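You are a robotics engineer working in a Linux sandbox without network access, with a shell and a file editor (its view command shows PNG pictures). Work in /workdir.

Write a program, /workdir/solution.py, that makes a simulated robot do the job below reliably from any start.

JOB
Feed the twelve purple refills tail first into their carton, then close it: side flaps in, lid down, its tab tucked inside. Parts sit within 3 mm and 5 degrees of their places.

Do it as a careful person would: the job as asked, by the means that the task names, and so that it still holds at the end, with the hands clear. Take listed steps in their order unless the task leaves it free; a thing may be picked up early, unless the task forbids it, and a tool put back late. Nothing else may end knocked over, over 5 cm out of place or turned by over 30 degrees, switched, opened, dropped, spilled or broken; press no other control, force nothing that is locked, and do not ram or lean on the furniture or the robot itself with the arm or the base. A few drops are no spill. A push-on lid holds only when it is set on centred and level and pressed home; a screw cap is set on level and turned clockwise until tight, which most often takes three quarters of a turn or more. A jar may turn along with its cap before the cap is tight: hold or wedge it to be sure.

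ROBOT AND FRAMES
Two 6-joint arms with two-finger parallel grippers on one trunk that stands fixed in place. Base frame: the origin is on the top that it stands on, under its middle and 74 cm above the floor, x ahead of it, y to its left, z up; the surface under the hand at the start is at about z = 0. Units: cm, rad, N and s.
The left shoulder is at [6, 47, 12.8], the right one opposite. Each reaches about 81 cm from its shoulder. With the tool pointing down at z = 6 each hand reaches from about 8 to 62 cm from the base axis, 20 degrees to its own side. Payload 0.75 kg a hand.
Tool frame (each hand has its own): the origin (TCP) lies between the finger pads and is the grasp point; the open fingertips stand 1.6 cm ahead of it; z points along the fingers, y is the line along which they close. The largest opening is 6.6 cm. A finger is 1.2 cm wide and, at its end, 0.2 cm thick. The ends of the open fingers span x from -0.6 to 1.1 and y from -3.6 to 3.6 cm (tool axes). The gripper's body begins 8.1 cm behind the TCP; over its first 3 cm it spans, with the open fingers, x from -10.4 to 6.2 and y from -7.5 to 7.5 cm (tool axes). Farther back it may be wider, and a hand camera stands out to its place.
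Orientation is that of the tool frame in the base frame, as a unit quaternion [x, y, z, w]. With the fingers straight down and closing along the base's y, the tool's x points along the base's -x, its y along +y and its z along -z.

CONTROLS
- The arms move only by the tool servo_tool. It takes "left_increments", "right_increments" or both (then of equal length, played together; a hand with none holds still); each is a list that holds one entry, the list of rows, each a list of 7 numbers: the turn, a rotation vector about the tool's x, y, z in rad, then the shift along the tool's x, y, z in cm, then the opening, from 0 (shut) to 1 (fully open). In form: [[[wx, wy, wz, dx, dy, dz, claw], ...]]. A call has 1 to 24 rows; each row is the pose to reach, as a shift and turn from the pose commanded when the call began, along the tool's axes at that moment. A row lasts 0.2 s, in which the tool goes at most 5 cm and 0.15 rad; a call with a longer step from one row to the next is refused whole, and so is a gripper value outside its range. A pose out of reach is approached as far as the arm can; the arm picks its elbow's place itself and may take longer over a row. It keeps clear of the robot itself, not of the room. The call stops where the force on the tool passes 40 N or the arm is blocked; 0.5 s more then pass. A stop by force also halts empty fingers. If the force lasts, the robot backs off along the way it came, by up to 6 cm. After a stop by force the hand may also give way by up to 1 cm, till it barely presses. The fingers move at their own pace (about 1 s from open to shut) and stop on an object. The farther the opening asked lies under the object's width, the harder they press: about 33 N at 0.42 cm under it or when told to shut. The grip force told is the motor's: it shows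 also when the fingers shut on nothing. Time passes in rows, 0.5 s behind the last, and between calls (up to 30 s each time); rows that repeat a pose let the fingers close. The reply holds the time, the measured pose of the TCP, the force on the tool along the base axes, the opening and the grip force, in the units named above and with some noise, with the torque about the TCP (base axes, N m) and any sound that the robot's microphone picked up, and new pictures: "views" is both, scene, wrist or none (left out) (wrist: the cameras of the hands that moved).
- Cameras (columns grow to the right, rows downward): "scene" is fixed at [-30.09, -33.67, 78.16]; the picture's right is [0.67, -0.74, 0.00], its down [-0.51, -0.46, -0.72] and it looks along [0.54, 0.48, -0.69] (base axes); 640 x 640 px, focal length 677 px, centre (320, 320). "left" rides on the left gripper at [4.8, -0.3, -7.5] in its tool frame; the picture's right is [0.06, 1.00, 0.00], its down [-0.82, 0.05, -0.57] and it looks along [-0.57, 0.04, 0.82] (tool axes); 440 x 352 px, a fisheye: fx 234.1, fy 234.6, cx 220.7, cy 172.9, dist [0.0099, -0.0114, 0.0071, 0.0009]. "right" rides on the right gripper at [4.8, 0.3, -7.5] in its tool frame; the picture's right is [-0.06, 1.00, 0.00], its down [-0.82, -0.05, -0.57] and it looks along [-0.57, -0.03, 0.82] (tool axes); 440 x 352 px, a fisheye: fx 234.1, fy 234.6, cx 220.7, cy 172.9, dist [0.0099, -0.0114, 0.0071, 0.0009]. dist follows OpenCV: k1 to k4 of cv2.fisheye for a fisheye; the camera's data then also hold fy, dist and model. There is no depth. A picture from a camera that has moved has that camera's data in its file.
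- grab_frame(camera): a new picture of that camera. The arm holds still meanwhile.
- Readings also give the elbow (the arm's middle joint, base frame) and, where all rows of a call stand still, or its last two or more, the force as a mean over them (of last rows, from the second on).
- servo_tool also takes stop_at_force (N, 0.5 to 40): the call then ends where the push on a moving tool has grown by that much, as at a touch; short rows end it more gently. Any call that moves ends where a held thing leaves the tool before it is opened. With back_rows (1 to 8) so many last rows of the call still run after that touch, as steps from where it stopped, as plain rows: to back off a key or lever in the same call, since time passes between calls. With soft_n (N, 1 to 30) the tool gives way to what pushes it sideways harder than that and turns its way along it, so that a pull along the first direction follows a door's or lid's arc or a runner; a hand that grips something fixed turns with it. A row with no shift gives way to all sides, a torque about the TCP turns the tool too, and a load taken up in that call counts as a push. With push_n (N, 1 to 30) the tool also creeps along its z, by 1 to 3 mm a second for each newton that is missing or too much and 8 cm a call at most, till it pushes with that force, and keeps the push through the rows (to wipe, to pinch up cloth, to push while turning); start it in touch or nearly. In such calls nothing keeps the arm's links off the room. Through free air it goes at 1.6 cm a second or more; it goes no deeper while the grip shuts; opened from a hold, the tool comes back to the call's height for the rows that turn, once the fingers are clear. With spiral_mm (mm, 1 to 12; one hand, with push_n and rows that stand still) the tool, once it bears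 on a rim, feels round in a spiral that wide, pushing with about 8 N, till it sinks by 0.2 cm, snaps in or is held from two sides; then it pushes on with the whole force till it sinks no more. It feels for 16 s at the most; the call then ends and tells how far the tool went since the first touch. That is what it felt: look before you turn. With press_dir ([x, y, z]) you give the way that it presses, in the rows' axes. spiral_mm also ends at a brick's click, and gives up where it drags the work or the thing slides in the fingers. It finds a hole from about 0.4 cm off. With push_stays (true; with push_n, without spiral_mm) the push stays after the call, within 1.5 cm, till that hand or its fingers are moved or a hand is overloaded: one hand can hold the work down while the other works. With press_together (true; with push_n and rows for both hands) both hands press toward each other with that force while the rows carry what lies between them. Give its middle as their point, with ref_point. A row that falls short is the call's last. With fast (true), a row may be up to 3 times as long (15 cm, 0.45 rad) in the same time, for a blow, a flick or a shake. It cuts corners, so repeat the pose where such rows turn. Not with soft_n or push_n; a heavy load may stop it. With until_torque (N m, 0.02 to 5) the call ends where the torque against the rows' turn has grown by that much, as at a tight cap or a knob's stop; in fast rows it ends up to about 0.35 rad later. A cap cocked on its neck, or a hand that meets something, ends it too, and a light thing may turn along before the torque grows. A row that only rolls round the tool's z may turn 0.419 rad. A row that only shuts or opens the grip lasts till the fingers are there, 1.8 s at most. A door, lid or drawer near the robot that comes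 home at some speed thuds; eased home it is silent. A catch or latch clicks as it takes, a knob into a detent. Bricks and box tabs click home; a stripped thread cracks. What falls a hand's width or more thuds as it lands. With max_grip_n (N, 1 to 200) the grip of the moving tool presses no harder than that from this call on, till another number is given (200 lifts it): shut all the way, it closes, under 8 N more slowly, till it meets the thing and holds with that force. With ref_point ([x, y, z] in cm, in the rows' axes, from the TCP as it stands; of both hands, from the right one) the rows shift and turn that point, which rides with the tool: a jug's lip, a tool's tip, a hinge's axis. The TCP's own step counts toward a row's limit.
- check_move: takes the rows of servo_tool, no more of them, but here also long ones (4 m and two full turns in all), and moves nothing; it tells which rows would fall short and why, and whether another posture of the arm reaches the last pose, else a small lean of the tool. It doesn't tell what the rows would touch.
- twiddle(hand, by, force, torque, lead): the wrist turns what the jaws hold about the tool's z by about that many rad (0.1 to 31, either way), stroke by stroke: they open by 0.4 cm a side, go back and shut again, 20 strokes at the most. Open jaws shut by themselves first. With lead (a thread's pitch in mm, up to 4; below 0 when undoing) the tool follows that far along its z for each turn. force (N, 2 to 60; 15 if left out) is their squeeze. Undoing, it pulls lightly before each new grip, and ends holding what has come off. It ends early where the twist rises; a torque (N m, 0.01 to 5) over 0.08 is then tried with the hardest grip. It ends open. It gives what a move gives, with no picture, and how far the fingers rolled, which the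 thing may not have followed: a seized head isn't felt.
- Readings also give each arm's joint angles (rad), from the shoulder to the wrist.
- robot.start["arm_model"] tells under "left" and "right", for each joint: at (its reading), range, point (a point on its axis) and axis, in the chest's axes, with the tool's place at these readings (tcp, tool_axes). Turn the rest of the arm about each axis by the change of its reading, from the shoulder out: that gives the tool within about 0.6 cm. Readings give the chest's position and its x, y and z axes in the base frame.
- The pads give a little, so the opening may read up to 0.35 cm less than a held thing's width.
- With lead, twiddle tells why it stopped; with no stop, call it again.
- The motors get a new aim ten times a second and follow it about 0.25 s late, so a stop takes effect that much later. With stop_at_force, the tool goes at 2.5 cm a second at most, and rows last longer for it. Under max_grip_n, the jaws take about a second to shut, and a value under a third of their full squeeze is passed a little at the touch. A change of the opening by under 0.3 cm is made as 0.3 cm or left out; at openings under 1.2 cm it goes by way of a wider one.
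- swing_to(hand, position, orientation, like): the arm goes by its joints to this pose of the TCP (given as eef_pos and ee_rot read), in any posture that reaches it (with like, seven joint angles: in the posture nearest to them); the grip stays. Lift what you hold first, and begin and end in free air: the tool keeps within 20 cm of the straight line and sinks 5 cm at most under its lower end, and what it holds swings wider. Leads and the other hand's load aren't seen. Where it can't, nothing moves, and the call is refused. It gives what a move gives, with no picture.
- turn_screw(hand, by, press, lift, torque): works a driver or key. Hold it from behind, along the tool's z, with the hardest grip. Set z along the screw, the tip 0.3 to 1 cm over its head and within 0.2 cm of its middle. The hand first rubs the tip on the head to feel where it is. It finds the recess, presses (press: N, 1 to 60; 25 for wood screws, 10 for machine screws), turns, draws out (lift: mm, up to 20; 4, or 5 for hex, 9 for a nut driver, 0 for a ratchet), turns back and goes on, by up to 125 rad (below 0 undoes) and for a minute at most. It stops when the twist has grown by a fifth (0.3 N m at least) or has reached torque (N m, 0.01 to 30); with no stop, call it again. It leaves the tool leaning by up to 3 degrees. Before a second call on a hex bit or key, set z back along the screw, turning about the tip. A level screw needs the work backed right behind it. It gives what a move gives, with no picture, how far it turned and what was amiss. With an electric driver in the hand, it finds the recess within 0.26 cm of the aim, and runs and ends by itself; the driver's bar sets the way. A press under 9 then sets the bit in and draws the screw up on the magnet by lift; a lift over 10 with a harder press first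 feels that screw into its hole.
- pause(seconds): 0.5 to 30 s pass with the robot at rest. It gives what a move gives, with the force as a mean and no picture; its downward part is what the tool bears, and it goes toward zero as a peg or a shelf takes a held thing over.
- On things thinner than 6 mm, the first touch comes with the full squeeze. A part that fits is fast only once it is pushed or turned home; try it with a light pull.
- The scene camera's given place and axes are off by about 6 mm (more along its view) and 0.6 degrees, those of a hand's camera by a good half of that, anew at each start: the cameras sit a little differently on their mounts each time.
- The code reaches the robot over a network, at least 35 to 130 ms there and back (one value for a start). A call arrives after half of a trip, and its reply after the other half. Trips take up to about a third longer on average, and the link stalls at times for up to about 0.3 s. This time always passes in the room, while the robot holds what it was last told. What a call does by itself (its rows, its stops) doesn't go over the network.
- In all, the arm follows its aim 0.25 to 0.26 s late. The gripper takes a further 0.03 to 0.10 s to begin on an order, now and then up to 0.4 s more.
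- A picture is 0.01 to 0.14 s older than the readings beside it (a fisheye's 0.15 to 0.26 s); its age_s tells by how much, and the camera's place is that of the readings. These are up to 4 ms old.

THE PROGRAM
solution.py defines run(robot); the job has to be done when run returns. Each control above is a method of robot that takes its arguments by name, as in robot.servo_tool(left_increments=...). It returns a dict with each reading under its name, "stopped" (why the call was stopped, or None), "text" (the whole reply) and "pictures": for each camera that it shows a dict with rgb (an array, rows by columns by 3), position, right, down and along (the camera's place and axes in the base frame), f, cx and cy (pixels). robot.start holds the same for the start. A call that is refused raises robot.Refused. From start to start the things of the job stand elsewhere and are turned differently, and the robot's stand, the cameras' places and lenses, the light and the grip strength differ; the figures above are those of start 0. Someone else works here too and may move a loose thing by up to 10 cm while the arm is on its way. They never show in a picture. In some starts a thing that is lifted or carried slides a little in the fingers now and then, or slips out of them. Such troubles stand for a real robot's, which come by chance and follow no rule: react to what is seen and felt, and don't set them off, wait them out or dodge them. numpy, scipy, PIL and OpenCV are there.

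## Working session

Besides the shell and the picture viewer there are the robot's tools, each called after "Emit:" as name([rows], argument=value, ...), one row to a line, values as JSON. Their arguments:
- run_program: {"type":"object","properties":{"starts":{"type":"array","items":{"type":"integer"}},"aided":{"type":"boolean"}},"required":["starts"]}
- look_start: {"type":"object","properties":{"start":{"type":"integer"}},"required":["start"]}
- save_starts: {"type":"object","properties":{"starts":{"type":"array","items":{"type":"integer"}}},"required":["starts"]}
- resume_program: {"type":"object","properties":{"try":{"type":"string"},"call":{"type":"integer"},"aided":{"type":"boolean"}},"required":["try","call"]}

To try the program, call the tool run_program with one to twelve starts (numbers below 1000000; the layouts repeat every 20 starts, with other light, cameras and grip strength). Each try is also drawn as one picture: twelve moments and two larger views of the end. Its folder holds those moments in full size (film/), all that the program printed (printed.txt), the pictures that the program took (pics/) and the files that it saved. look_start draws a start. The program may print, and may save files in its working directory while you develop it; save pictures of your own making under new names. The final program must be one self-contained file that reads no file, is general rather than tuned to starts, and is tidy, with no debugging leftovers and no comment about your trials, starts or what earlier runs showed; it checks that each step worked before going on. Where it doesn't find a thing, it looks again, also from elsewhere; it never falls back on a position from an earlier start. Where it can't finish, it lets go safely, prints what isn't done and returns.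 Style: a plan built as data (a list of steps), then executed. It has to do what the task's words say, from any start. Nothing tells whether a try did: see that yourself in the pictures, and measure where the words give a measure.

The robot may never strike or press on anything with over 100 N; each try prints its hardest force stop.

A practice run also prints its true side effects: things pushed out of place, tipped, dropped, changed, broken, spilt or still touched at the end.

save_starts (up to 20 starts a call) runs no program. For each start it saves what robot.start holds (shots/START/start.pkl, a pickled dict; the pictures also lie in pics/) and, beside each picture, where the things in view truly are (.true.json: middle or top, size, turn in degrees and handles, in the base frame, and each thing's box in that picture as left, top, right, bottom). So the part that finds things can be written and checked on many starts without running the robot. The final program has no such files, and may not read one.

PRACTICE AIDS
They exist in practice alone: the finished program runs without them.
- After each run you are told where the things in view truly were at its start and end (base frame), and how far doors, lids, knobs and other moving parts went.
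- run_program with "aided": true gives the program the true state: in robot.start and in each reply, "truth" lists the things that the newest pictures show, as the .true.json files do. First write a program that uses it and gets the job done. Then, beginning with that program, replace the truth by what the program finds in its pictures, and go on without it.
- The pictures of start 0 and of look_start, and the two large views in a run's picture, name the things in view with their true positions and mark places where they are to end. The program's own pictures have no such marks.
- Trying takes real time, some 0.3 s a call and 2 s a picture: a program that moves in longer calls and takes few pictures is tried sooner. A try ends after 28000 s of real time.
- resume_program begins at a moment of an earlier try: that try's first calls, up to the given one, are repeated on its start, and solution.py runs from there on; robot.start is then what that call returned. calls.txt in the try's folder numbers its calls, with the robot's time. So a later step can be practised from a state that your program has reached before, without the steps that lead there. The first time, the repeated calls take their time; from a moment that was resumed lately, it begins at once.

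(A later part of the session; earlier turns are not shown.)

```bash
cd /workdir; cat src/a_geo.py src/c_arm.py
```

```text
"""Feeds twelve refills into their carton and closes it.

All poses are given in the frame of the work board: its origin is on the table under the carton,
x points to the lid's hinge, y along the racks, z up. Lengths are in cm.
"""
import copy
from collections import namedtuple
from contextlib import suppress

import cv2
import numpy as np
from scipy.linalg import block_diag
from scipy.ndimage import map_coordinates
from scipy.spatial.distance import cdist
from scipy.spatial.transform import Rotation

# ---------------------------------------------------------------- geometry


def unit(v):
    return np.asarray(v, float) / np.linalg.norm(v)


def turn(rotvec):
    return cv2.Rodrigues(np.asarray(rotvec, float))[0]


def turn_of(R):
    return Rotation.from_matrix(R).as_rotvec()


def axes(z, x):
    z = unit(z)
    x = unit(np.asarray(x, float) - z * np.dot(x, z))
    return np.stack([x, np.cross(z, x), z], 1)


class Camera:
    """A pinhole or fisheye camera at position p with axes R (right, down, along)."""

    def __init__(self, picture):
        self.rgb = picture["rgb"]
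        self.p = np.array(picture["position"], float)
        self.R = axes(picture["along"], picture["right"])
        self.f = np.array([picture["f"], picture.get("fy", picture["f"])], float)
        self.c = np.array([picture["cx"], picture["cy"]], float)
        self.k = np.array(picture["dist"], float) if picture.get("model") == "fisheye" else None

    def at(self, p, R):
        other = copy.copy(self)
        other.p, other.R = p, R
        return other

    def nudged(self, step):
        return self.at(self.p + step[:3], turn(step[3:]) @ self.R)

    def _bulge(self, angle):
        return np.polyval([*self.k[::-1], 1], angle * angle)

    def project(self, points):
        q = (np.asarray(points, float) - self.p) @ self.R
        if self.k is None:
            return q[..., :2] / q[..., 2:] * self.f + self.c
        r = np.linalg.norm(q[..., :2], axis=-1, keepdims=True) + 1e-12
        angle = np.arctan2(r, q[..., 2:])
        return q[..., :2] / r * angle * self._bulge(angle) * self.f + self.c

    def rays(self, pixels):
        m = (np.asarray(pixels, float) - self.c) / self.f
        if self.k is None:
            d = np.concatenate([m, np.ones_like(m[..., :1])], -1)
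        else:
            r = np.linalg.norm(m, axis=-1, keepdims=True) + 1e-12
            angle = r
            for _ in range(5):
                angle = r / self._bulge(angle)
            d = np.concatenate([m / r * np.sin(angle), np.cos(angle)], -1)
        return d @ self.R.T / np.linalg.norm(d, axis=-1, keepdims=True)

    def normals(self, points, tangents):
        """Pixels of points on edges, the edges' normals there, and their pixels per cm."""
        uv = self.project(points)
        t = (self.project(points + 0.02 * tangents) - uv) / 0.02
        scale = np.linalg.norm(t, axis=1) + 1e-9
        return uv, np.stack([-t[:, 1], t[:, 0]], 1) / scale[:, None], scale

    def slopes(self, points, normals):
        """How far points move along their normals in the picture as the camera is nudged."""
        uv = self.project(points)
        return np.stack([((self.nudged(e * 1e-4).project(points) - uv) * normals).sum(1) / 1e-4
                         for e in np.eye(6)], 1)


def sample(image, uv):
    return map_coordinates(image, [uv[..., 1], uv[..., 0]], order=1, mode="nearest")


def blurred(image, sigma=0.7):
    return cv2.GaussianBlur(image.astype(np.float32), (0, 0), sigma)


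def warmth(rgb):
    """Red less blue: high on wood, low on the mat."""
    image = blurred(rgb)
    return image[..., 0] - image[..., 2]


def steepest_rise(image, uv, normals, reach):
    """Offset along each normal of the steepest rise of the image, and its height."""
    s = np.arange(-reach - 1, reach + 1.01, 0.5)
    profile = sample(image, uv[:, None] + s[None, :, None] * normals[:, None])
    rise, s = profile[:, 4:] - profile[:, :-4], s[2:-2]
    j = np.clip((rise * (1 - 0.3 * (s / reach) ** 2)).argmax(1), 1, len(s) - 2)
    a, b, c = (rise[np.arange(len(j)), j + i] for i in (-1, 0, 1))
    return s[j] + 0.5 * np.clip(0.5 * (a - c) / np.minimum(a - 2 * b + c, -1e-6), -1, 1), b


def robust_step(slopes, offsets, scale, stiffness, strain):
    """The step that explains the offsets, outliers aside, against a prior already off by strain."""
    step = np.zeros(slopes.shape[1])
    for _ in range(8):
        w = 1 / (1 + ((offsets - slopes @ step) / scale) ** 2)
        step = np.linalg.solve(slopes.T @ (slopes * w[:, None]) + stiffness,
                               slopes.T @ (w * offsets) - stiffness @ strain)
    return step, offsets - slopes @ step


# ---------------------------------------------------------------- the arms

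OPENING = 6.6
# A finger's outline as its hand's camera sees it, wide open, in the tool frame.
FINGER = np.array([[1.852, 5.299, -3.171], [0.858, 3.332, 1.637], [-0.105, 3.286, 1.532], [-2.067, 3.772, -4.5]])
TIP = np.array([-0.1, 0, 1.55])            # the lowest corner of the shut fingers
POSTURE = [0.8, -0.4, 0, 2.0, 0.5, 0.9, 2.3]
DEAD_BAND = np.array([4, 8, 5.5, 3.5, 3.5, 3.5]) * 1e-3   # rad that a joint trails its aim by friction
SAG = 1.0                  # by which a hand hangs under its aim


class Trouble(Exception):
    """A step could not be done."""


class Dropped(Trouble):
    """The refill has left the fingers."""


def fit_fingers(given, brightness):
    """A hand camera laid onto the outline of its open fingers, and the share of the worse one that matches."""
    points, tangents = [], []
    for side in (1, -1):
        corners = FINGER * [1, side, 1]
        for i, (first, last, count) in enumerate([(0.05, 0.92, 14), (0.25, 0.75, 5), (0.04, 0.95, 24)]):
            edge = corners[i + 1] - corners[i]
            points += [corners[i] + t * edge for t in np.linspace(first, last, count)]
            tangents += [side * unit(edge)] * count
    points, tangents = np.array(points), np.array(tangents)
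    stiffness = np.diag(1 / np.array([0.9, 0.9, 1.2, 0.0105, 0.0105, 0.0105]) ** 2)
    strain = np.zeros(6)
    for reach in (20, 12, 6, 3, 2):
        camera = given.nudged(strain)
        uv, n, _ = camera.normals(points, tangents)
        offset, rise = steepest_rise(np.sqrt(brightness), uv, n, reach)
        good = rise > 0.3 * np.median(rise)
        step, rest = robust_step(camera.slopes(points[good], n[good]), offset[good],
                                 max(0.5, reach / 5), stiffness, strain)
        strain = strain + step
    good[good] = abs(rest) < 0.7
    return given.nudged(strain), good.reshape(2, -1).mean(1).min()


def past_fingers(mount, width):
    """1 where a hand's camera sees past its own fingers, else 0."""
    height, breadth = mount.rgb.shape[:2]
    free = np.ones((height, breadth), np.uint8)
    for side, far in ((1, breadth + 50), (-1, -50)):
        a, b, c, d = (FINGER - [0, (OPENING - width) / 2, 0]) * [1, side, 1]
        uv = mount.project([a, (a + b) / 2, b, c, d, d + 0.45 * (d - c)])
        corners = np.vstack([[far, uv[0, 1] - 12], uv[0] - [0, 10], uv[1:],
                             [uv[-1, 0], height + 50], [far, height + 50]])
        cv2.fillPoly(free, [np.round(corners).astype(np.int32)], 0)
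    return cv2.erode(free, np.ones((9, 9), np.uint8)).astype(np.float32)


class Offsets:
    """How far a hand truly is from its readings (a shift and a turn, base frame).

    This is a smooth function of the hand's pose, learnt from all its pictures as a Gaussian
    process. The board may drift meanwhile; its age counts how far it may have done so.
    """

    SPREAD = np.diag(np.array([1.2, 1.2, 1.2, 0.05, 0.05, 0.05]) ** 2)
    DRIFT = np.diag(np.array([0.01, 0.01, 0, 0, 0, 0.0002]) ** 2)

    def __init__(self):
        self.seen, self.firmness, self.pull = np.zeros((0, 13)), [], []
        self.weights, self.gain = np.zeros(0), np.zeros((0, 0))

    @staticmethod
    def key(p, R, age):
        return np.r_[p / 40, R.ravel() / 1.8, age][None]

    def kernel(self, a, b):
        d = cdist(a[:, :12], b[:, :12])
        smooth = 1 + np.exp(-d * d / 2) + 0.003 * np.exp(-3 * d)
        return np.kron(smooth, self.SPREAD) + np.kron(np.minimum.outer(a[:, 12], b[:, 12]), self.DRIFT)

    def mean(self, key):
        return self.kernel(key, self.seen) @ self.weights

    def doubt(self, key):
        k = self.kernel(key, self.seen)
        return self.kernel(key, key) - k @ self.gain @ k.T

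    def learn(self, key, offset, firmness):
        """Takes in the offset that a picture gave when weighed against what was known."""
        self.pull.append(firmness @ offset + np.linalg.solve(self.doubt(key), offset - self.mean(key)))
        self.firmness.append(firmness)
        self.seen = np.vstack([self.seen, key])
        firm = block_diag(*self.firmness)
        inverse = np.linalg.inv(np.eye(len(firm)) + firm @ self.kernel(self.seen, self.seen))
        self.weights, self.gain = inverse @ np.concatenate(self.pull), inverse @ firm


class Arm:
    """One arm, steered in the board's frame. Its camera tells how far the readings are off."""

    def __init__(self, cell, name):
        self.cell, self.name = cell, name
        self.side = 1 if name == "left" else -1
        start = cell.robot.start
        self.model = {key: np.array(value) for key, value in start["arm_model"][name].items()}
        camera, (p, R) = Camera(start["pictures"][name]), self.reading()
        self.given = self.mount = camera.at(R.T @ (camera.p - p), R.T @ camera.R)
        self.brightest = blurred(camera.rgb).mean(2)
        self.offsets = Offsets()
        self.aim, self.slack, self.opening = self.reading(), np.zeros(6), OPENING
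        self.meant = None          # where the last move led, had nothing held the tool back
        self.load = None

    def reading(self):
        state = self.cell.state
        return (np.array(state[self.name + "_eef_pos"], float),
                Rotation.from_quat(state[self.name + "_ee_rot"]).as_matrix())

    def width(self):
        return self.cell.state[self.name + "_grip_width"]

    def joints(self):
        return np.array(self.cell.state[self.name + "_joint angles"], float)

    def pose(self):
        """Where the tool truly is on the board."""
        p, R = self.reading()
        offset = self.offsets.mean(Offsets.key(p, R, self.cell.age))
        return self.cell.axes.T @ (p + offset[:3] - self.cell.origin), self.cell.axes.T @ turn(offset[3:]) @ R

    def as_read(self, p, R):
        """What the readings are where the tool truly is at this pose on the board."""
        true = read = self.cell.origin + self.cell.axes @ p, self.cell.axes @ R
        for _ in range(3):
            offset = self.offsets.mean(Offsets.key(*read, self.cell.age))
            read = true[0] - offset[:3], turn(-offset[3:]) @ true[1]
        return read

    def tilted(self, tilt, roll=0.0):
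        """Fingers closing along x, leaning by tilt toward this arm, their ends swung to +x by roll."""
        s, c = np.sin(np.radians(tilt)), np.cos(np.radians(tilt))
        return turn([0, -np.radians(roll), 0]) @ axes([0, -self.side * s, -c], [0, -self.side * c, s])

    def jacobian(self, joints):
        model, R, t, lines = self.model, np.eye(3), np.zeros(3), []
        for axis, point, angle in zip(model["axis"], model["point"], joints - model["at"]):
            lines.append((R @ axis, R @ point + t))
            step = turn(axis * angle)
            t, R = t + R @ (point - step @ point), R @ step
        tcp = R @ model["tcp"] + t
        return np.array([np.r_[np.cross(a, tcp - o), a] for a, o in lines if a.any()]).T

    def aims(self, start, way, speed, least=1):
        """Aims that lead the tool from start (as read) along the way, each joint's friction allowed for."""
        joints = self.joints()
        driven = self.model["axis"].any(1)
        p, R = start
        lead, lead_turn, slack = self.aim[0] - p, self.aim[1] @ R.T, self.slack
        for goal, goal_R in (self.as_read(*pose) for pose in way):
            step = np.r_[goal - p, turn_of(goal_R @ R.T)]
            count = max(least, int(max(np.linalg.norm(step[:3]) / speed, np.linalg.norm(step[3:]) / 0.1)) + 1)
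            for _ in range(count):
                p, R = p + step[:3] / count, turn(step[3:] / count) @ R
                J = self.jacobian(joints)
                change = np.linalg.lstsq(J, step / count, rcond=1e-4)[0]
                joints[driven] += change
                slack = np.where(abs(change) * count > 0.001, DEAD_BAND * np.sign(change), slack)
                extra = J @ (slack - self.slack)
                yield p + lead + extra[:3], turn(extra[3:]) @ lead_turn @ R, slack

    def play(self, aims, openings=None, **options):
        """Sends the aims, with an opening in cm for each; False where card sliding off a finger cut that short."""
        steps = list(zip(aims, openings or [self.opening] * len(aims)))
        for i in range(0, len(steps), 24):
            p0, R0 = self.aim
            part = steps[i:i + 24]
            rows = [np.r_[turn_of(R0.T @ R), R0.T @ (p - p0), opening / OPENING].tolist() for (p, R, _), opening in part]
            stopped = self.cell.call("servo_tool", **{self.name + "_increments": [rows]}, **options)["stopped"]
            (p, R, self.slack), self.opening = part[-1]
            self.aim = self.reading() if stopped else (p, R)
            if stopped:
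                self.meant = self.pose()
                if "held thing" not in stopped:
                    raise Trouble(stopped)
                if self.load is not None:
                    raise Dropped("the refill has slipped out")
                arm = self.cell.arms["left" if "left hand" in stopped else "right"]
                arm.aim = p, R = arm.reading()
                arm.play([(p + [0, 0, SAG], R, arm.slack)] * 2)
                return False
        return True

    def move(self, *way, speed=2.5, opening=None, **options):
        """Goes through the poses (position, axes) at speed cm a row."""
        if opening is not None:
            self.opening = opening
        aims = list(self.aims(self.reading(), way, speed))
        self.meant = way[-1]
        if not self.play(aims + aims[-1:], **options):
            self.move(way[-1], speed=speed)

    def glide(self, pose, opening=0.0, pressing=False, **options):
        """Goes slowly to the pose, the opening in step. A pressing tool does not make up for its lag."""
        aims = list(self.aims(self.as_read(*self.meant) if pressing else self.reading(), [pose], 1.0, 6))
        openings = np.linspace(self.opening, opening, len(aims) + 1)[1:].tolist()
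        self.meant = pose
        if not self.play(aims + aims[-1:], openings + [opening], **options):
            self.move(pose, speed=0.5)

    def miss(self, pose):
        """How far the tool is from the pose, in cm, a turn counted at 15 cm from it."""
        p, R = self.pose()
        return max(np.linalg.norm(p - pose[0]), 15 * np.linalg.norm(turn_of(pose[1] @ R.T)))

    def settle(self, pose, within=0.12, tries=3):
        for _ in range(tries):
            if self.miss(pose) < within:
                break
            self.move(pose, speed=1.5)
        self.meant = pose

    def creep(self, point, goal):
        """Edges a point of the tool frame to an x and y by shoulder and elbow, which slip least."""
        for _ in range(16):
            p, R = self.pose()
            gap = goal - (p + R @ point)[:2]
            if abs(gap).max() < 0.07:
                break
            J = self.jacobian(self.joints())[:, [0, 2]]
            motion = self.cell.axes.T @ (J[:3] + np.cross(J[3:].T, self.reading()[1] @ point).T)
            change = np.linalg.solve(motion[:2], gap)
            change = np.where(abs(change) > 0.001, np.clip(change, -0.003, 0.003), 0)
            slack = self.slack.copy()
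            slack[[0, 2]] = np.where(change, DEAD_BAND[[0, 2]] * np.sign(change), slack[[0, 2]])
            step = J @ (change + 0.3 * (slack - self.slack)[[0, 2]])
            self.play([(self.aim[0] + step[:3], turn(step[3:]) @ self.aim[1], slack)] * 2)

    def grip(self, opening, rows=4, **options):
        self.opening = opening
        self.play([(*self.aim, self.slack)] * rows, **options)

    def swing(self, pose):
        p, R = self.as_read(*pose)
        self.cell.call("swing_to", hand=self.name, position=p.tolist(), like=POSTURE,
                       orientation=Rotation.from_matrix(R).as_quat().tolist())
        self.cell.call("pause", seconds=1)
        self.aim, self.slack = (p, R), np.zeros(6)

    def calibrate(self):
        """Finds how the camera sits on the hand. Only the fingers stay dark in all pictures."""
        self.brightest = np.maximum(self.brightest, blurred(self.camera().rgb).mean(2))
        self.mount, match = fit_fingers(self.given, self.brightest)
        if match < 0.7:
            raise Trouble(f"the {self.name} hand's camera does not make out its fingers")

    def camera(self):
        """A new picture, placed on the board by the readings."""
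        p, R = self.pose()
        return Camera(self.cell.picture(self.name)).at(p + R @ self.mount.p, R @ self.mount.R)

    def locate(self):
        """Corrects the readings by a picture of the board; returns the camera, or None."""
        cell, guess = self.cell, self.camera()
        p, R = self.reading()
        key, free = Offsets.key(p, R, cell.age), past_fingers(self.mount, self.width())
        to_nudge = np.kron(np.eye(2), cell.axes.T)
        to_nudge[:3, 3:] = cell.axes.T @ np.cross(np.eye(3), R @ self.mount.p).T
        doubt = to_nudge @ self.offsets.doubt(key) @ to_nudge.T
        span = min(9, int(np.degrees(3 * np.sqrt(doubt.diagonal()[3:].max()))))
        start = aim(guess, cell.slots, free, span) if span > 1 else guess
        camera, match, firmness = fit_board(start, cell.slots, free, guess, EDGE_NOISE ** 2 * np.linalg.inv(doubt))
        if match < 0.6:
            return None
        true_R = cell.axes @ camera.R @ self.mount.R.T
        offset = np.r_[cell.origin + cell.axes @ camera.p - true_R @ self.mount.p - p, turn_of(true_R @ R.T)]
        self.offsets.learn(key, offset, to_nudge.T @ firmness @ to_nudge / EDGE_NOISE ** 2)
        cell.age += 1
        return camera

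    def look(self):
        """Like locate, for places where the hand must not go on unless it has seen the board."""
        camera = self.locate() or self.locate()
        if camera is None:
            raise Trouble(f"the {self.name} hand's camera does not find the board")
        return camera


class Cell:
    """The robot, its newest readings and what is known of the board."""

    def __init__(self, robot):
        self.robot, self.state = robot, dict(robot.start)
        self.origin, self.axes, self.view = np.zeros(3), np.eye(3), None
        self.slots, self.age = list(SLOTS), 0
        self.arms = {name: Arm(self, name) for name in ("left", "right")}

    def call(self, control, **arguments):
        reply = getattr(self.robot, control)(**arguments)
        self.state.update(reply)
        return reply

    def picture(self, camera):
        return self.call("grab_frame", camera=camera)["pictures"][camera]

    def survey(self):
        """A new scene picture placed in the board's frame, which follows the board where that has moved."""
        camera, known = Camera(self.picture("scene")), self.view
        view = find_board(camera, self.slots, known)
        if view is None:
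            return known and camera.at(known.p, known.R)
        ends = np.array([[0, 22, 6], [0, -22, 6]])
        moved = known is not None and abs(view.project(ends) - known.project(ends)).max() > 2.5
        if known is None or moved:
            self.view, (self.origin, self.axes) = view, board_frame(camera, view)
        if moved:
            self.age += 2500
            raise Trouble("the board has moved")
        return view
```

```bash
cd /workdir; cat src/d_job.py
```

```text
# ---------------------------------------------------------------- getting ready

STEEP, FLAT = 40, 68       # degrees by which the fingers lean from straight down


def steep(arm, x, y, z):
    """A pose with y counted toward the arm's own side."""
    return np.array([x, y * arm.side, z], float), arm.tilted(STEEP)


def park(arm):
    arm.move(steep(arm, 0, 25, 29), opening=OPENING)


def find_work(cell, attempt):
    if cell.survey() is None:
        for arm in cell.arms.values():
            arm.move((np.array([30 - 6 * attempt, arm.side * (26 + 6 * attempt), 36]), arm.pose()[1]))
        raise Trouble("the board is not in view")


def take_posture(cell, attempt):
    """Brings each hand over its own racks, in the posture in which it works."""
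    for arm in cell.arms.values():
        p, R = arm.pose()
        arm.move((np.array([8, arm.side * max(22, abs(p[1])), 33]), R))
    for arm in cell.arms.values():
        view = steep(arm, 0, 20 - 3 * attempt, 30 + attempt)
        arm.swing(view)
        arm.calibrate()
        arm.locate()
        arm.settle(view, 0.3)
        arm.look()
    for arm in cell.arms.values():
        park(arm)


def learn_offsets(cell, attempt, hand):
    """Looks at the board from where the hand will let a refill go, and from where it will hold one up."""
    arm = cell.arms[hand]
    arm.move(steep(arm, 0, 10, 29), steep(arm, -1, -1, 27))
    arm.look()
    arm.move(steep(arm, -1, -1, 38.5))
    arm.look()
    park(arm)


# ---------------------------------------------------------------- the refills

GRASP = 18.0               # the height at which a refill is taken from its rack
CARRY = 22.8               # the height at which a refill's tail travels
LEAN = 2.1                 # degrees by which a refill is set down leaning toward the hinge


class Load:
    """A refill that hangs by its head in an arm's fingers: its tail and its axis in the tool frame."""

    def __init__(self, arm, slot):
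        self.arm, self.slot = arm, slot
        p, R = arm.pose()
        self.tail = R.T @ (np.array([*slot, SLOT_FOOT]) - p) * [1, 0, 1]
        self.up = unit(R[2] * [1, 0, 1])

    def where(self):
        p, R = self.arm.pose()
        return p + R @ self.tail, R @ self.up

    def pose(self, tail, lean=0.0):
        R = turn([0, np.radians(lean), 0]) @ axes([0, 0, 1], [0, 1, 0]) @ axes(self.up, self.arm.tilted(STEEP)[1]).T
        return np.asarray(tail, float) - R @ self.tail, R

    def bring(self, goal, within, tries, speed, lean=0.0):
        for _ in range(tries):
            tail, up = self.where()
            if (abs(tail - goal) < within).all() and abs(up[:2] - [np.radians(lean), 0]).max() < 0.011:
                break
            self.arm.move(self.pose(goal, lean), speed=speed)

    def inspect(self, view):
        """Checks in a scene picture that the refill is there and hangs as it was taken."""
        tail, up = self.where()
        angle = swing_of(view, tail + LENGTH * up, up)
        if angle is None and self.arm.width() < 0.08:
            raise Dropped("the fingers hold no refill")
        if angle is not None and abs(angle) > np.radians(3.5):
            swung = turn(self.arm.pose()[1][0] * [0, angle, 0])
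            self.tail, self.up = swung @ self.tail, swung @ self.up
            raise Trouble("the refill has swung in the fingers")


def pick(arm):
    """Draws the outermost refill on the arm's side out of its rack."""
    slot = next((slot for slot in arm.cell.slots if slot[1] * arm.side > 0), None)
    if slot is None:
        raise Trouble("no refill is left in the racks on this side")
    x, y = slot[0], abs(slot[1])
    over, head = steep(arm, x, y + 0.6, 22.3), steep(arm, x, y + 0.6, GRASP)
    arm.move(steep(arm, x, y, 26), over, opening=2.6)
    arm.cell.survey()
    arm.look()
    arm.settle(over, 0.3, 1)
    arm.move(head, speed=1.2)
    arm.settle(head, 0.15, 2)
    arm.look()
    arm.grip(0, 5)
    arm.load = Load(arm, slot)
    arm.cell.slots.remove(slot)
    p, R = arm.pose()
    arm.move((p + [0, 0, 6], R), speed=1.2)


def enter(load, x, y):
    """Carries the refill over the flap, and dips its tail into the mouth at x and y."""
    arm = load.arm
    here = load.where()[0]
    arm.move(load.pose([*here[:2], CARRY]))
    arm.move(load.pose([x, np.clip(here[1], -7, 7), CARRY]), load.pose([x, y, CARRY]))
    arm.move(load.pose([x, y, RIM + 1.4]), speed=1)
    view = arm.cell.survey()
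    arm.look()
    load.inspect(view)
    load.bring([x, y, RIM + 0.8], [0.15, 0.2, 0.6], 6, 1)
    arm.move(load.pose([x, y, RIM - 1.8]), speed=0.5)
    if load.where()[0][2] > RIM - 1.1:
        arm.move(load.pose(load.where()[0] - [0, 0, 0.8]), speed=0.5)
    if load.where()[0][2] > RIM - 1.0:
        raise Trouble("the refill's tail has caught at the mouth")


def lower(load, x, y, height):
    """Slides the refill down in front of the others, and sets its tail over x and y."""
    arm = load.arm
    mouth, low, out = load.where()[0][0], max(x - 0.4, -2.1), np.sign(y)
    middle = mouth + (low - mouth) * (0.5 if low < mouth else 0.3)
    arm.move(load.pose([mouth, 0.9 * out, 17]), load.pose([middle, 1.05 * out, 14], 0.5),
             load.pose([low, 1.1 * out, 8], 1.3), load.pose([low, 1.1 * out, height + 0.9], LEAN), speed=0.8)
    arm.locate()
    load.bring([max(x - 0.25, -2.1), 1.1 * out, height], [0.25, 0.2, 0.3], 3, 0.4, LEAN)
    if load.where()[0][2] > height + 1:
        raise Trouble("the refill does not slide down")
    arm.creep(load.tail, [x, y])


def let_go(arm, tight):
    """Opens a little and draws off. A refill that a tight place holds up is taken again and pushed down."""
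    arm.load = None
    arm.grip(0.8)
    p, R = arm.pose()
    if tight:
        arm.grip(0)
        arm.move((p - [0, 0, 0.9], R), speed=0.5)
        arm.grip(0.8)
    arm.move((p + [0, 0, 2.5], R), speed=1)
    arm.move(steep(arm, 0.3, 0, 26), opening=5.3)
    arm.locate()
    arm.move(steep(arm, 0, 12, 27))


def feed(cell, attempt, hand, mouth, place, height):
    """One refill from its rack to its place, which is in the row across from the hand."""
    arm = cell.arms[hand]
    for other in cell.arms.values():
        if other is not arm and abs(other.pose()[0][1]) < 22:
            park(other)
    try:
        if arm.load is None:
            pick(arm)
        enter(arm.load, max(mouth - 0.3 * attempt, -1.8), -0.6 * arm.side)
    except Dropped:
        cell.slots.insert(0, arm.load.slot)
        arm.load = None
        raise
    with suppress(Dropped):        # from here on, it can only fall into the carton
        lower(arm.load, place, -1.22 * arm.side, height)
    let_go(arm, tight=place < -1.9)


# ---------------------------------------------------------------- the closure

PINCH = 4.45               # the opening that stands the tab upright under the lid


def fingertip(arm, R, x, y, height, opening):
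    """The pose that has the front finger's lowest corner at x and y, and that high over the rim."""
    across = R[:, 1] * np.sign(R[0, 1])
    return np.array([x, y * arm.side, RIM + height]) + across * opening / 2 - R @ TIP, R


def flat(arm, x, y, height, opening=0.0, twist=10):
    """Fingers that come from the side, twisted so that the back one is the higher."""
    return fingertip(arm, arm.tilted(FLAT) @ turn([0, 0, np.radians(twist) * arm.side]), x, y, height, opening)


def astride(arm, x, height, opening, roll):
    """Fingers astride the lid, rolled so that the back one reaches down to the carton's wall."""
    return fingertip(arm, arm.tilted(STEEP, -roll), x, 0, height, opening)


def stand_by(arm):
    arm.move((np.array([0, 14 * arm.side, 27]), arm.tilted(FLAT)), opening=OPENING)


def view_from_above(arm):
    arm.move(steep(arm, 0, -1, 27), opening=OPENING)
    return arm.look()


def fold_flap(cell, attempt, hand, x, opening, twist):
    """Sweeps the flap on the hand's side inward with the front finger, which stays on it."""
    arm = cell.arms[hand]
    stand_by(arm)
    cell.survey()
    arm.look()
    arm.move(flat(arm, -3, 6, 2, OPENING, twist))
    arm.locate()
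    outside, bent, down = (flat(arm, x, y, height, opening, twist) for y, height in ((5, 1.3), (2.3, 1.3), (1.4, 0.55)))
    arm.move(outside, opening=opening)
    arm.locate()
    arm.settle(outside)
    arm.move(bent, speed=0.5)
    arm.move(down, speed=0.5)
    arm.locate()
    arm.settle(down)
    if np.linalg.norm(arm.pose()[0] - down[0]) > 0.7:
        raise Trouble("the finger has not got onto the flap")


def meet_lid(arm):
    """Comes from behind the half-shut lid and leans on it."""
    arm.move(flat(arm, 1.9, 4, 3.4), opening=0)
    arm.move(flat(arm, 1.7, 1.2, 3.3))
    arm.settle(flat(arm, 1.7, 1.2, 3.3))
    arm.glide(flat(arm, 0.1, 1.2, 2.3), pressing=True)


def lid_under(arm):
    """The angle, in degrees, of a lid that leans against the arm's fingertips."""
    p, R = arm.pose()
    x, _, z = p + R @ TIP
    return np.degrees(np.arctan2(z - RIM - 0.33, 2.65 - x))


def press_lid(arm, depth):
    """Presses until the lid lies flat, and takes the hand away."""
    for extra in (0, 0.5, 1):
        arm.glide(flat(arm, -1.2, 1.2, depth - extra), pressing=True)
        if lid_under(arm) < 1.8:
            break
    arm.glide(flat(arm, -1.2, 1.2, 3), pressing=True)
    stand_by(arm)


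def lower_lid(cell, attempt):
    """The left hand's back finger draws the lid over the flaps; the right hand then presses it flat."""
    left, right = cell.arms.values()
    for x, opening, twist in ((-0.6, 4.0, 20), (-0.7, 3.0, 24), (-0.9, 2.1, 24)):
        left.glide(flat(left, x, 1.4, 0.55, opening, twist), opening)
    right.move(flat(right, -0.9, 2.8, 0.9), speed=0.5)
    right.move(flat(right, -0.9, 5, 1.5), speed=1)
    meet_lid(right)
    left.move(flat(left, -0.9, 3, 0.8, 2.8, 24), opening=2.8, speed=0.5)
    left.move(flat(left, -1.2, 5.5, 1.2, 2.8, 24), speed=1)
    right.glide(flat(right, -0.7, 1.2, 1.4), pressing=True)
    press_lid(right, 0.1)
    left.move(steep(left, 0, 7, 27))
    camera = view_from_above(left)
    if lid_angle(camera) > 62 or flap_shows(camera, 1) or flap_shows(camera, -1):
        raise Trouble("the lid does not lie over both flaps")


def hold_lid(arm, height):
    """Holds the lid ajar under the fingertips."""
    arm.move(flat(arm, -3, 6, 3.4, OPENING), opening=OPENING)
    arm.locate()
    meet_lid(arm)
    arm.glide(flat(arm, -0.8, 1.2, height), pressing=True)
    arm.locate()
    arm.settle(flat(arm, -0.8, 1.2, height))


def pinch_tab(arm, holder, overlap):
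    """Squeezes gently from the tab's edge to the back wall, while the holder lets the crease rise.

    The front finger reaches down past a straight tab's edge by overlap, so that its pad takes it.
    """
    above = astride(arm, -3.65, 3.8, OPENING, 15)
    arm.move((above[0] + [0, 4 * arm.side, 0.6], above[1]))
    arm.locate()
    arm.move(above)
    arm.locate()
    arm.settle(above)
    lid = np.radians(lid_under(holder))
    height = np.clip(LID * np.sin(lid) + TAB * np.sin(lid - 0.21) - overlap, 0.5, 1.3)
    beside = astride(arm, -3.55, height, OPENING, 15)
    arm.move(beside, speed=0.8)
    arm.locate()
    arm.settle(beside)
    arm.glide(astride(arm, -2.85, height - 0.15, 5.4, 15), 5.4, pressing=True, max_grip_n=5)
    arm.glide(astride(arm, -2.3, 0.6, PINCH, 13), PINCH, pressing=True)
    for _ in range(4):
        if arm.width() > PINCH + 0.3 and lid_under(holder) < 28:
            p, R = holder.pose()
            holder.move((p + [0, 0, 0.3], R), speed=0.3)
            arm.grip(PINCH, 6)
    if arm.width() > PINCH + 0.3:
        raise Trouble("the tab does not fold")
    arm.glide(astride(arm, -2.1, 0.35, PINCH, 11), PINCH, max_grip_n=1.5)


def sink_tab(arm, pincher):
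    """Lowers the lid until the pinched tab has entered behind the front wall; the pinch then lets go."""
    if lid_under(arm) > 31:
        raise Trouble("the lid stands too high to be pressed")
    arm.glide(flat(arm, -1.0, 1.2, 0.3))
    if lid_under(arm) > 14:
        pincher.grip(PINCH + 0.32)
        arm.glide(flat(arm, -1.0, 1.2, 0), pressing=True)
    if lid_under(arm) > 16:
        raise Trouble("the lid does not go down")
    pincher.glide(astride(pincher, -2.5, 1.5, 5.4, 12), 5.4, pressing=True)
    pincher.move(steep(pincher, 0, 4, 26), opening=OPENING, max_grip_n=200)


def tuck_tab(cell, attempt):
    """The right hand holds the lid ajar, the left pinches the tab under, and the right presses both home."""
    left, right = cell.arms.values()
    height, overlap = (1.4, 0.5) if attempt % 4 == 0 else (1.5, 0.9)     # a tab that was bent before hangs lower
    tucked = attempt > 0 and lid_angle(view_from_above(left)) < 8
    left.move(steep(left, 0, 12, 28), opening=OPENING)
    cell.survey()
    hold_lid(right, height)
    if not tucked:
        pinch_tab(left, right, overlap)
        sink_tab(right, left)
    press_lid(right, -0.3)
    cell.call("pause", seconds=2)
    if lid_angle(view_from_above(left)) > 8:
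        raise Trouble("the lid springs open, so its tab is not inside")


def clear_hands(cell, attempt):
    for arm in cell.arms.values():
        park(arm)


# ---------------------------------------------------------------- the plan

Step = namedtuple("Step", "words action arguments tries")

# The carton fills from the hinge forward, the two rows taking turns to go first.
# Each refill: the hand, the x at which it enters, the x of its tail, and the height it is let go at.
REFILLS = [(("left", "right", "right", "left")[n % 4], min(-0.2, 0.22 - 0.17 * n),
            min(1.0, 1.15 - 0.59 * (n // 2) - 0.2 * (n % 2)), 5.6 if n < 4 else 5.1) for n in range(12)]

PLAN = [
    Step("find the board", find_work, (), 4),
    Step("bring the hands over the racks", take_posture, (), 3),
    Step("sight the carton with the left hand", learn_offsets, ("left",), 3),
    Step("sight the carton with the right hand", learn_offsets, ("right",), 3),
    *(Step(f"feed refill {n + 1}", feed, refill, 5) for n, refill in enumerate(REFILLS)),
    Step("fold in the right flap", fold_flap, ("right", -0.9, 0.0, 10), 3),
    Step("fold in the left flap", fold_flap, ("left", -0.6, OPENING, 16), 3),
    Step("bring the lid down", lower_lid, (), 1),
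    Step("tuck in the tab", tuck_tab, (), 8),
    Step("clear the hands", clear_hands, (), 2),
]


def withdraw(arm):
    """Lifts the hand straight up, clear of the work; an empty hand first loosens its fingers."""
    p, R = arm.pose()
    if arm.load is None:
        arm.grip(min(OPENING, arm.width() + 1), max_grip_n=200)
        lifted = p + [0, 0, max(0.0, 27 - p[2])]
        arm.move((lifted, R), (lifted + [0, 5 * arm.side * (abs(p[1]) < 10), 0], R), speed=1)
    else:
        arm.move((p + [0, 0, max(0.0, CARRY - arm.load.where()[0][2])], R), speed=1)


def put_back(arm):
    """Stands the refill in hand in its rack again."""
    load = arm.load
    here, (x, y) = load.where()[0], load.slot
    arm.move(*(load.pose([*spot, CARRY]) for spot in ((-1, here[1]), (-1, 7 * arm.side), (x, y))))
    arm.move(load.pose([x, y, 7]), speed=1.2)
    arm.creep(load.tail, [x, y])
    arm.move(load.pose([x, y, SLOT_FOOT + 0.5]), speed=0.5)
    arm.load = None
    withdraw(arm)


def carry_out(cell, step):
    """Tries a step until it has worked; False where it never does."""
    for attempt in range(step.tries):
        try:
            step.action(cell, attempt, *step.arguments)
            return True
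        except (Trouble, cell.robot.Refused) as trouble:
            print(f"{step.words}: {trouble}")
        for arm in reversed(cell.arms.values()):
            if arm.name in step.arguments or not step.arguments:
                with suppress(Trouble, cell.robot.Refused):
                    withdraw(arm)
    return False


def run(robot):
    cell = Cell(robot)
    for number, step in enumerate(PLAN):
        if not carry_out(cell, step):
            for arm in cell.arms.values():
                with suppress(Trouble, robot.Refused):
                    withdraw(arm)
                    if arm.load is not None:
                        put_back(arm)
            print("Not done:", "; ".join(left.words for left in PLAN[number:]))
            return
    print("Done: twelve refills are in the carton, and it is closed.")
```

```bash
cd /workdir; cat src/b_board.py; cat src/z_dbg.py src/y_fill.py
```

```text
# ---------------------------------------------------------------- the work board

RIM, HALF_X, HALF_Y = 20.1, 2.27, 2.63     # the carton's mouth
FLOOR = 1.5                                # the carton's floor
FLAP, LID, TAB = 1.85, 4.1, 1.3            # lengths from the creases
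LENGTH, WIDTH, SLOT_FOOT = 18.0, 2.7, 1.3  # a refill, and where its tail stands in a rack
SLOTS = [(x, side * y) for y in (22.5, 18.0, 13.5) for x in (-4.0, 4.0) for side in (1, -1)]

# The mat, the carton's holder and the four racks, as pairs of opposite corners.
BLOCKS = np.array([((-8.37, -26.86, 0.829), (8.37, 26.86, 0.83)),
                   ((-3.83, -4.22, 0.83), (3.83, 4.22, 6.97))]
                  + [((x - 1.62, y - 7.21, 0.83), (x + 1.62, y + 7.21, 6.02))
                     for x in (-4, 4) for y in (-18, 18)])
CARTON = [((-2.5, -2.85, 6), (2.5, 2.85, 20.2)), ((-2.1, -3.7, 20), (2.3, 3.7, 22)),
          ((2, -2.8, 20), (3.4, 2.8, 22.5)), ((3, -2.8, 21.5), (5.3, 2.8, 25))]
EDGE_NOISE = 1.5                           # px, allowing for errors that neighbours share
EDGE_BIAS = 0.48                           # px by which wood bleeds into the mat


def block_edges(step):
    """Points along all edges of the blocks, their directions and their blocks' numbers."""
    rows = []
    for i, (low, high) in enumerate(BLOCKS):
        for a in range(3):
            u, v = (a + 1) % 3, (a + 2) % 3
            n = max(1, int((high[a] - low[a]) / step))
            for pu in (low[u], high[u]):
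                for pv in (low[v], high[v]):
                    part = np.zeros((n, 7))
                    part[:, a] = low[a] + (high[a] - low[a]) * (np.arange(n) + 0.5) / n
                    part[:, u], part[:, v], part[:, 3 + a], part[:, 6] = pu, pv, 1, i
                    rows.append(part)
    rows = np.concatenate(rows)
    return rows[:, :3], rows[:, 3:6], rows[:, 6].astype(int)


EDGES = block_edges(0.6)


def first_hit(origin, rays, boxes):
    """The number of the box that each ray meets first (-1: none), and the distance."""
    d = np.where(abs(rays) < 1e-9, 1e-9, rays)[:, None, :]
    a, b = (boxes[None, :, 0] - origin) / d, (boxes[None, :, 1] - origin) / d
    near, far = np.minimum(a, b).max(-1), np.maximum(a, b).min(-1)
    t = np.where((near < far) & (near > 0), near, 1e3)
    return np.where(t.min(1) < 1e3, t.argmin(1), -1), t.min(1)


def solids(slots):
    """The blocks and all that stands on them and may hide them."""
    refills = [((x - 0.3, y - 1.45, 6), (x + 0.3, y + 1.45, 19.4)) for x, y in slots]
    return np.concatenate([BLOCKS, np.array(CARTON + refills, float)])


def outline(camera, slots, free):
    """Edge points at which wood borders on the mat in this view, with normals toward the wood."""
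    points, tangents, block = EDGES
    low, high = BLOCKS[block, 0], BLOCKS[block, 1]
    facing = ((points <= low + 1e-6) & (camera.p < low)) | ((points >= high - 1e-6) & (camera.p > high))
    uv, n, scale = camera.normals(points, tangents)
    keep = np.where(block == 0, points[:, 2] >= high[:, 2] - 1e-6, facing.sum(1) == 1)
    keep &= ((points - camera.p) @ camera.R[:, 2] > 1) & (scale > 0.6)
    keep &= ((uv > 4) & (uv < np.array(free.shape[::-1]) - 5)).all(1) & (sample(free, uv) > 0.5)
    points, uv, n, block, facing = points[keep], uv[keep], n[keep], block[keep], facing[keep]
    ahead, behind = (first_hit(camera.p, camera.rays(uv + s * n), solids(slots))[0] for s in (2.5, -2.5))
    keep = (ahead == 0) != (behind == 0)
    keep &= np.where(ahead == 0, behind, ahead) == np.where(block == 0, -1, block)
    n = n * np.where(ahead == 0, -1, 1)[:, None]
    inward = camera.rays(uv + 2 * n)
    beside = camera.p + inward * first_hit(camera.p, inward, BLOCKS)[1][:, None]
    keep &= (block == 0) | ((abs(beside - points) * facing).sum(1) < 0.01)
    return points[keep], uv[keep], n[keep]


def contrast(image, free, uv, normals, gap):
    """Mean rise of the image across many candidate outlines at once."""
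    def pick(source, q):
        return source[np.clip(q[..., 1] + 0.5, 0, source.shape[0] - 1).astype(int),
                      np.clip(q[..., 0] + 0.5, 0, source.shape[1] - 1).astype(int)]
    rise = pick(image, uv + gap * normals) - pick(image, uv - gap * normals)
    limit = 0.5 * np.ptp(np.percentile(image, [10, 90]))
    return (np.clip(rise, -limit, limit) * pick(free, uv)).mean(-1)


def aim(camera, slots, free, span):
    """Turns the camera, by up to span degrees about each axis, onto the board's outline."""
    points, uv, n = (a[::2] for a in outline(camera, slots, np.ones_like(free)))
    if len(points) < 20:
        return camera
    steps = np.radians(np.arange(-span, span + 0.01, 1.0))
    grid = np.array([(a, b, c) for a in steps for b in steps for c in steps[::2]])
    flow = np.stack([(camera.nudged(np.r_[0, 0, 0, camera.R @ e * 0.02]).project(points) - uv) / 0.02
                     for e in np.eye(3)], -1)
    score = contrast(blurred(warmth(camera.rgb), 1.5), free, uv + np.einsum("nij,gj->gni", flow, grid), n, 3)
    return camera.nudged(np.r_[0, 0, 0, camera.R @ grid[score.argmax()]])


def fit_board(camera, slots, free, prior, stiffness):
    """The camera laid onto the outline, the share of it that matches, and how firmly it holds."""
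    image = warmth(camera.rgb)
    for reach in (8, 5, 3, 2, 2, 2):
        points, uv, n = outline(camera, slots, free)
        if len(points) < 40:
            return camera, 0.0, None
        offset, rise = steepest_rise(image, uv, n, reach)
        good = rise > max(2.0, 0.25 * np.percentile(rise, 75))
        strain = np.r_[camera.p - prior.p, turn_of(camera.R @ prior.R.T)]
        slopes = camera.slopes(points[good], n[good])
        step, rest = robust_step(slopes, offset[good] - EDGE_BIAS, max(0.5, reach / 4), stiffness, strain)
        camera = camera.nudged(step)
    slopes = slopes[abs(rest) < 0.7]
    return camera, len(slopes) / len(points), slopes.T @ slopes


def find_board(camera, slots, known=None):
    """The scene camera placed in the board's frame, or None. Known is where it was placed last."""
    free = np.ones(camera.rgb.shape[:2], np.float32)
    image = blurred(warmth(camera.rgb), 2.5)
    middle = np.array([24.0, 0, 0])
    shifts = np.array([(x, y, 0) for x in np.arange(-16, 16.1) for y in np.arange(-20, 20.1)])
    guesses = []
    for yaw in np.radians(np.arange(-30, 31, 3)):
        R = turn([0, 0, yaw])
        view = camera.at(R.T @ (camera.p - middle), R.T @ camera.R)
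        points, _, n = (a[::2] for a in outline(view, slots, free))
        if len(points) > 20:
            score = contrast(image, free, view.project(points + (shifts @ R)[:, None]), n, 4)
            guesses.append((score.max(), view.at(view.p - shifts[score.argmax()] @ R, view.R)))
    views = [view for _, view in sorted(guesses, key=lambda guess: -guess[0])[:3]]
    if known is not None:
        views.append(camera.at(known.p, known.R))
    fits = [fit_board(view, slots, free, view, np.diag([0.1] * 3 + [30.0] * 3)) for view in views]
    view, match, _ = max(fits, key=lambda fit: fit[1], default=(None, 0, None))
    return view if match > 0.45 else None


def board_frame(camera, view):
    """The board's origin and axes in the base frame, from one camera placed in both frames."""
    R = camera.R @ view.R.T
    origin = camera.p - R @ view.p
    ray = unit(origin - camera.p)
    return origin - ray * origin[2] / ray[2], turn([0, 0, turn_of(R)[2]])


def colours(camera, points):
    """The picture's colours at a grid of points."""
    uv = camera.project(points).astype(np.float32)
    return cv2.remap(blurred(camera.rgb, 0.6), uv[..., 0], uv[..., 1], cv2.INTER_LINEAR)


def swing_of(view, head, up):
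    """The turn about x by which a refill hangs out of line, from its stripes; None where none shows."""
    angles = np.radians(np.arange(-15, 15.01, 0.25))
    down, across = np.meshgrid(np.arange(5, 17, 0.15), np.arange(-2.2, 2.21, 0.1), indexing="ij")
    stripes = []
    for angle in angles:
        u = turn([angle, 0, 0]) @ up
        face = np.log(colours(view, head - down[..., None] * u + across[..., None] * np.cross(u, [1, 0, 0])) + 8)
        stripes.append(abs(np.median(np.diff(face, axis=1), axis=0)).sum() / 3)
    return angles[np.argmax(stripes)] if max(stripes) > 1.4 else None


def at_rim(x, y):
    return np.stack(np.broadcast_arrays(x, y, RIM), -1)


def patch(camera, xs, ys):
    """The colour of a rectangle at the height of the rim, relative to that of the mat."""
    here, mat = (np.median(colours(camera, at_rim(np.linspace(*x, 8)[:, None], np.linspace(*y, 8))), axis=(0, 1))
                 for x, y in ((xs, ys), ((-0.5, 0.5), (4.8, 5.5))))
    return (here + 1) / (mat + 1)


def lid_angle(camera):
    """How far the lid stands open, in degrees. Seen from above, a raised lid widens from its hinge."""
    if patch(camera, (-1, 1.5), (-2, 1)).mean() < 1.7:
        return 90.0
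    x = np.arange(-1.5, 2.1, 0.06)
    start, slope = (a.reshape(-1, 1) for a in np.meshgrid(np.arange(1.3, 3.2, 0.02), np.arange(-0.1, 0.6, 0.005)))
    y = start + slope * (HALF_X - x)
    width = widening = 0
    for side in (1, -1):
        inner, outer = (np.sqrt(colours(camera, at_rim(x, side * (y + gap)))) for gap in (-0.06, 0.06))
        best = np.linalg.norm((outer - inner).mean(1), axis=-1).argmax()
        width, widening = width + start[best, 0], widening + slope[best, 0]
    return np.degrees(np.arctan2(widening * (camera.p[2] - RIM), width + widening * (HALF_X - camera.p[0])))


def flap_shows(camera, side):
    """Whether, seen from above, plain card lies beside the mouth where the bluish mat should show."""
    red, _, blue = patch(camera, (0.6, 1.4), (3.25 * side, 3.5 * side))
    return red > 1.14 * blue

# ---- development hooks
import pickle,sys,zlib,base64
np.set_printoptions(precision=2,suppress=True,linewidth=170)
class D: n=0; truth=None; O=None; cell=None; step=''; S=None; first=0; last=99; keep=False; trace=True
def log(name,*a): print(*a,file=open(name+'.txt','a'))
_call=Cell.call
def call(self,control,**a):
    r=_call(self,control,**a); D.n+=1; D.cell=self
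    if D.O is None and self.robot.start.get('truth'):
        for t in self.robot.start['truth']:
            if t['name'].endswith('lid'): D.O=np.array([18.8,t['pivot'][1],0])
    if r.get('truth') and control=='grab_frame': D.truth=r['truth']
    if r.get('stopped') and not ('tuck' in D.step and 'held thing' in r['stopped']): print(f'[{D.n}] STOP',D.step,r['stopped'][:70])
    extra=[l for l in r.get('text','').split('\n') if not l.startswith(('clock','left_','right_','chest','left joints','right joints'))]
    if extra and control!='grab_frame': log('extra',D.n,D.step,extra)
    return r
Cell.call=call
def keep(arm,cam,tag):
    pickle.dump(dict(rgb=cam.rgb,p=cam.p,R=cam.R,f=cam.f,c=cam.c,k=cam.k,arm=arm.name,pose=arm.pose(),mount=(arm.mount.p,arm.mount.R),truth=D.truth,O=D.O,slots=list(arm.cell.slots)),open(f'{D.n:04d}_{arm.name[0]}_{tag}.pkl','wb'))
_locate=Arm.locate
def locate(self):
    p0,R0=self.pose(); cam=_locate(self); p,R=self.pose()
    log('locate',f'[{D.n}] {self.name[0]} {D.step}','LOST' if cam is None else '',p,'jump',p-p0,np.degrees(turn_of(R@R0.T)).round(1))
    return cam
Arm.locate=locate
_above=view_from_above
def view_from_above(arm):
    cam=_above(arm); keep(arm,cam,'top'); log('close',D.n,'TOP %.1f'%lid_angle(cam),flap_shows(cam,1),flap_shows(cam,-1),parts()); return cam
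def tips(a):
    p,R=a.pose(); c=R[:,1]*np.sign(R[0,1]); w=a.width()
    return 'F%s B%s w%.2f %.0fN'%((p+R@TIP-c*w/2)[[0,2]]-[0,RIM],(p+R@TIP+c*w/2)[[0,2]]-[0,RIM],w,a.cell.state[a.name+'_gripper_force']) if w>.3 else 'T%s'%((p+R@TIP)-[0,0,RIM])
def parts():
    if not D.truth: return ''
    d={t['name'][18:]:t for t in D.truth if 'now' in t}
    return ' '.join('%s %g'%(k[:3],v['now']) for k,v in sorted(d.items()))+(' %s'%(np.array(d['lid']['pivot'])-D.O).round(1)[:2] if 'lid' in d else '')
def inside():
    if not D.truth: return ''
    T=[(*(t['centre']-D.O),t['tilt']) for t in D.truth if 'refill' in t['name'] and 'carton' not in t['name'] and abs(t['centre'][1]-D.O[1])<4 and 'board' not in t['name']]
    return ' '.join('(%.1f %.1f|%g%s)'%(t[0],t[1],t[3],' HIGH%.1f'%t[2] if t[2]>10.7 else '') for t in sorted(T,key=lambda t:(t[1]>0,-t[0])))
_glide=Arm.glide
def glide(self,*a,**k):
    ok=_glide(self,*a,**k)
    if D.trace and D.O is not None: self.cell.picture('scene')
    log('close',D.n,self.name[0],sys._getframe(1).f_code.co_name,tips(self),parts()); return ok
Arm.glide=glide
_grip=Arm.grip
def grip(self,*a,**k):
    ok=_grip(self,*a,**k)
    if 'tuck' in D.step and sys._getframe(1).f_code.co_name=='sink_tab':
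        if D.trace and D.O is not None: self.cell.picture('scene')
        log('close',D.n,self.name[0],'loosen',tips(self),parts())
    return ok
Arm.grip=grip
_settle=Arm.settle
def settle(self,*a,**k):
    _settle(self,*a,**k)
    if 'tuck' in D.step and sys._getframe(1).f_code.co_name in('hold_lid','pinch_tab') and self.pose()[0][2]<23.5:
        if D.trace and D.O is not None: self.cell.picture('scene')
        log('close',D.n,self.name[0],'settled',tips(self),parts(),'est %.1f'%lid_under(self.cell.arms['right']))
Arm.settle=settle
_swing_of=swing_of
def swing_of(*a):
    r=_swing_of(*a); log('log',D.n,'swing',r if r is None else round(np.degrees(r),1)); return r
def held(load,tag):
    if not D.truth: return
    tail,up=load.where(); mid=tail+9*up
    T=[(np.array(t['centre'])-D.O,t['tilt']) for t in D.truth if t['name']=='purple ink refill']
    c,tilt=min(T,key=lambda t:np.linalg.norm(t[0]-mid))
    log('held',D.n,D.step,load.arm.name[0],tag,c-mid,tilt,'w %.2f %.0fN'%(load.arm.width(),load.arm.cell.state[load.arm.name+'_gripper_force']))
_inspect=Load.inspect
def inspect(self,view):
    held(self,'mouth'); return _inspect(self,view)
Load.inspect=inspect
_creep=Arm.creep
def creep(self,*a):
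    if self.load: held(self.load,'low')
    return _creep(self,*a)
Arm.creep=creep
def state_of(cell,number):
    cam=lambda c:{k:v for k,v in c.__dict__.items() if k!='rgb'}
    d=dict(cell=dict({k:v for k,v in cell.__dict__.items() if k not in('robot','state','arms')},view=cam(cell.view)),O=D.O,n=D.n,number=number,arms={h:dict({k:v for k,v in a.__dict__.items() if k not in('cell','mount','offsets','given','brightest')},
        mount=cam(a.mount),offsets=(a.offsets.seen,a.offsets.firmness,a.offsets.pull)) for h,a in cell.arms.items()})
    print('STATE',D.n,repr(base64.b85encode(zlib.compress(pickle.dumps(d)))),file=open(f'state_{number}_{D.n}.txt','w'))
def restore(robot,S):
    S=pickle.loads(zlib.decompress(base64.b85decode(S)))
    def cam(d): m=Camera.__new__(Camera); m.__dict__.update(d); m.rgb=np.zeros((352,440,3),np.uint8); return m
    cell=Cell.__new__(Cell); cell.robot=robot; cell.state=dict(robot.start); cell.__dict__.update(S['cell']); cell.view=cam(cell.view); cell.arms={}
    if 'left_eef_pos' not in robot.start: cell.state.update(robot.pause(seconds=.5))
    D.n=S['n']; D.O=S['O']; D.first=S['number']
    for h,s in S['arms'].items():
        a=Arm.__new__(Arm); a.cell=cell; s=dict(s); a.mount=cam(s.pop('mount')); a.offsets=o=Offsets(); o.seen,o.firmness,o.pull=s.pop('offsets'); a.__dict__.update(s); cell.arms[h]=a
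        firm=block_diag(*o.firmness); inv=np.linalg.inv(np.eye(len(firm))+firm@o.kernel(o.seen,o.seen)); o.weights,o.gain=inv@np.concatenate(o.pull),inv@firm
    return cell
_carry=carry_out
def carry_out(cell,step):
    number=PLAN.index(step)+D.first; D.step=step.words
    if number in (4,16,19): state_of(cell,number)
    ok=_carry(cell,step)
    if 4<=number: log('log',D.n,step.words,inside())
    return ok
_run=run
def run(robot):
    global Cell
    if D.S:
        cell=restore(robot,D.S); Cell=lambda robot:cell; del PLAN[:D.first]
    _run(robot); print(parts())
_enter=enter
def enter(load,x,y):
    _move=Arm.move; zs=[]
    def move(self,*a,**k): _move(self,*a,**k); zs.append(round(load.where()[0][2],1))
    Arm.move=move
    try: _enter(load,x,y)
    finally: Arm.move=_move; log('carry',D.step,load.arm.name[0],*zs)

# ---- fill study hooks
import json
_let_go=let_go
def dump(tag):
    if D.truth: log('truth',json.dumps(dict(tag=tag,n=D.n,O=D.O.tolist(),truth=D.truth)))
def let_go(arm,*a,**k):
    arm.cell.picture(arm.name); p,R=arm.pose(); tail,up=arm.load.where() if arm.load else (p*0,p*0)
    log('release',D.step,arm.name[0],tail,np.degrees(up[:2])); dump('held '+D.step)
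    _let_go(arm,*a,**k); dump(D.step)
def close_up(cell,attempt):
    arm=cell.arms['left']
    for y,z in ((-1,27),(0.5,24.5)):
        arm.move(steep(arm,-0.5,y,z+1.5),opening=5.3); arm.move(steep(arm,-0.5,y,z),speed=1); cell.call('pause',seconds=1)
        keep(arm,arm.look(),'fill'); dump('end')
    arm.move(steep(arm,0,0,27),steep(arm,0,12,27))
def fill_only():
    PLAN[16:]=[Step('look',close_up,(),1)]
def fill_and_close():
    PLAN.insert(16,Step('look',close_up,(),1))
```

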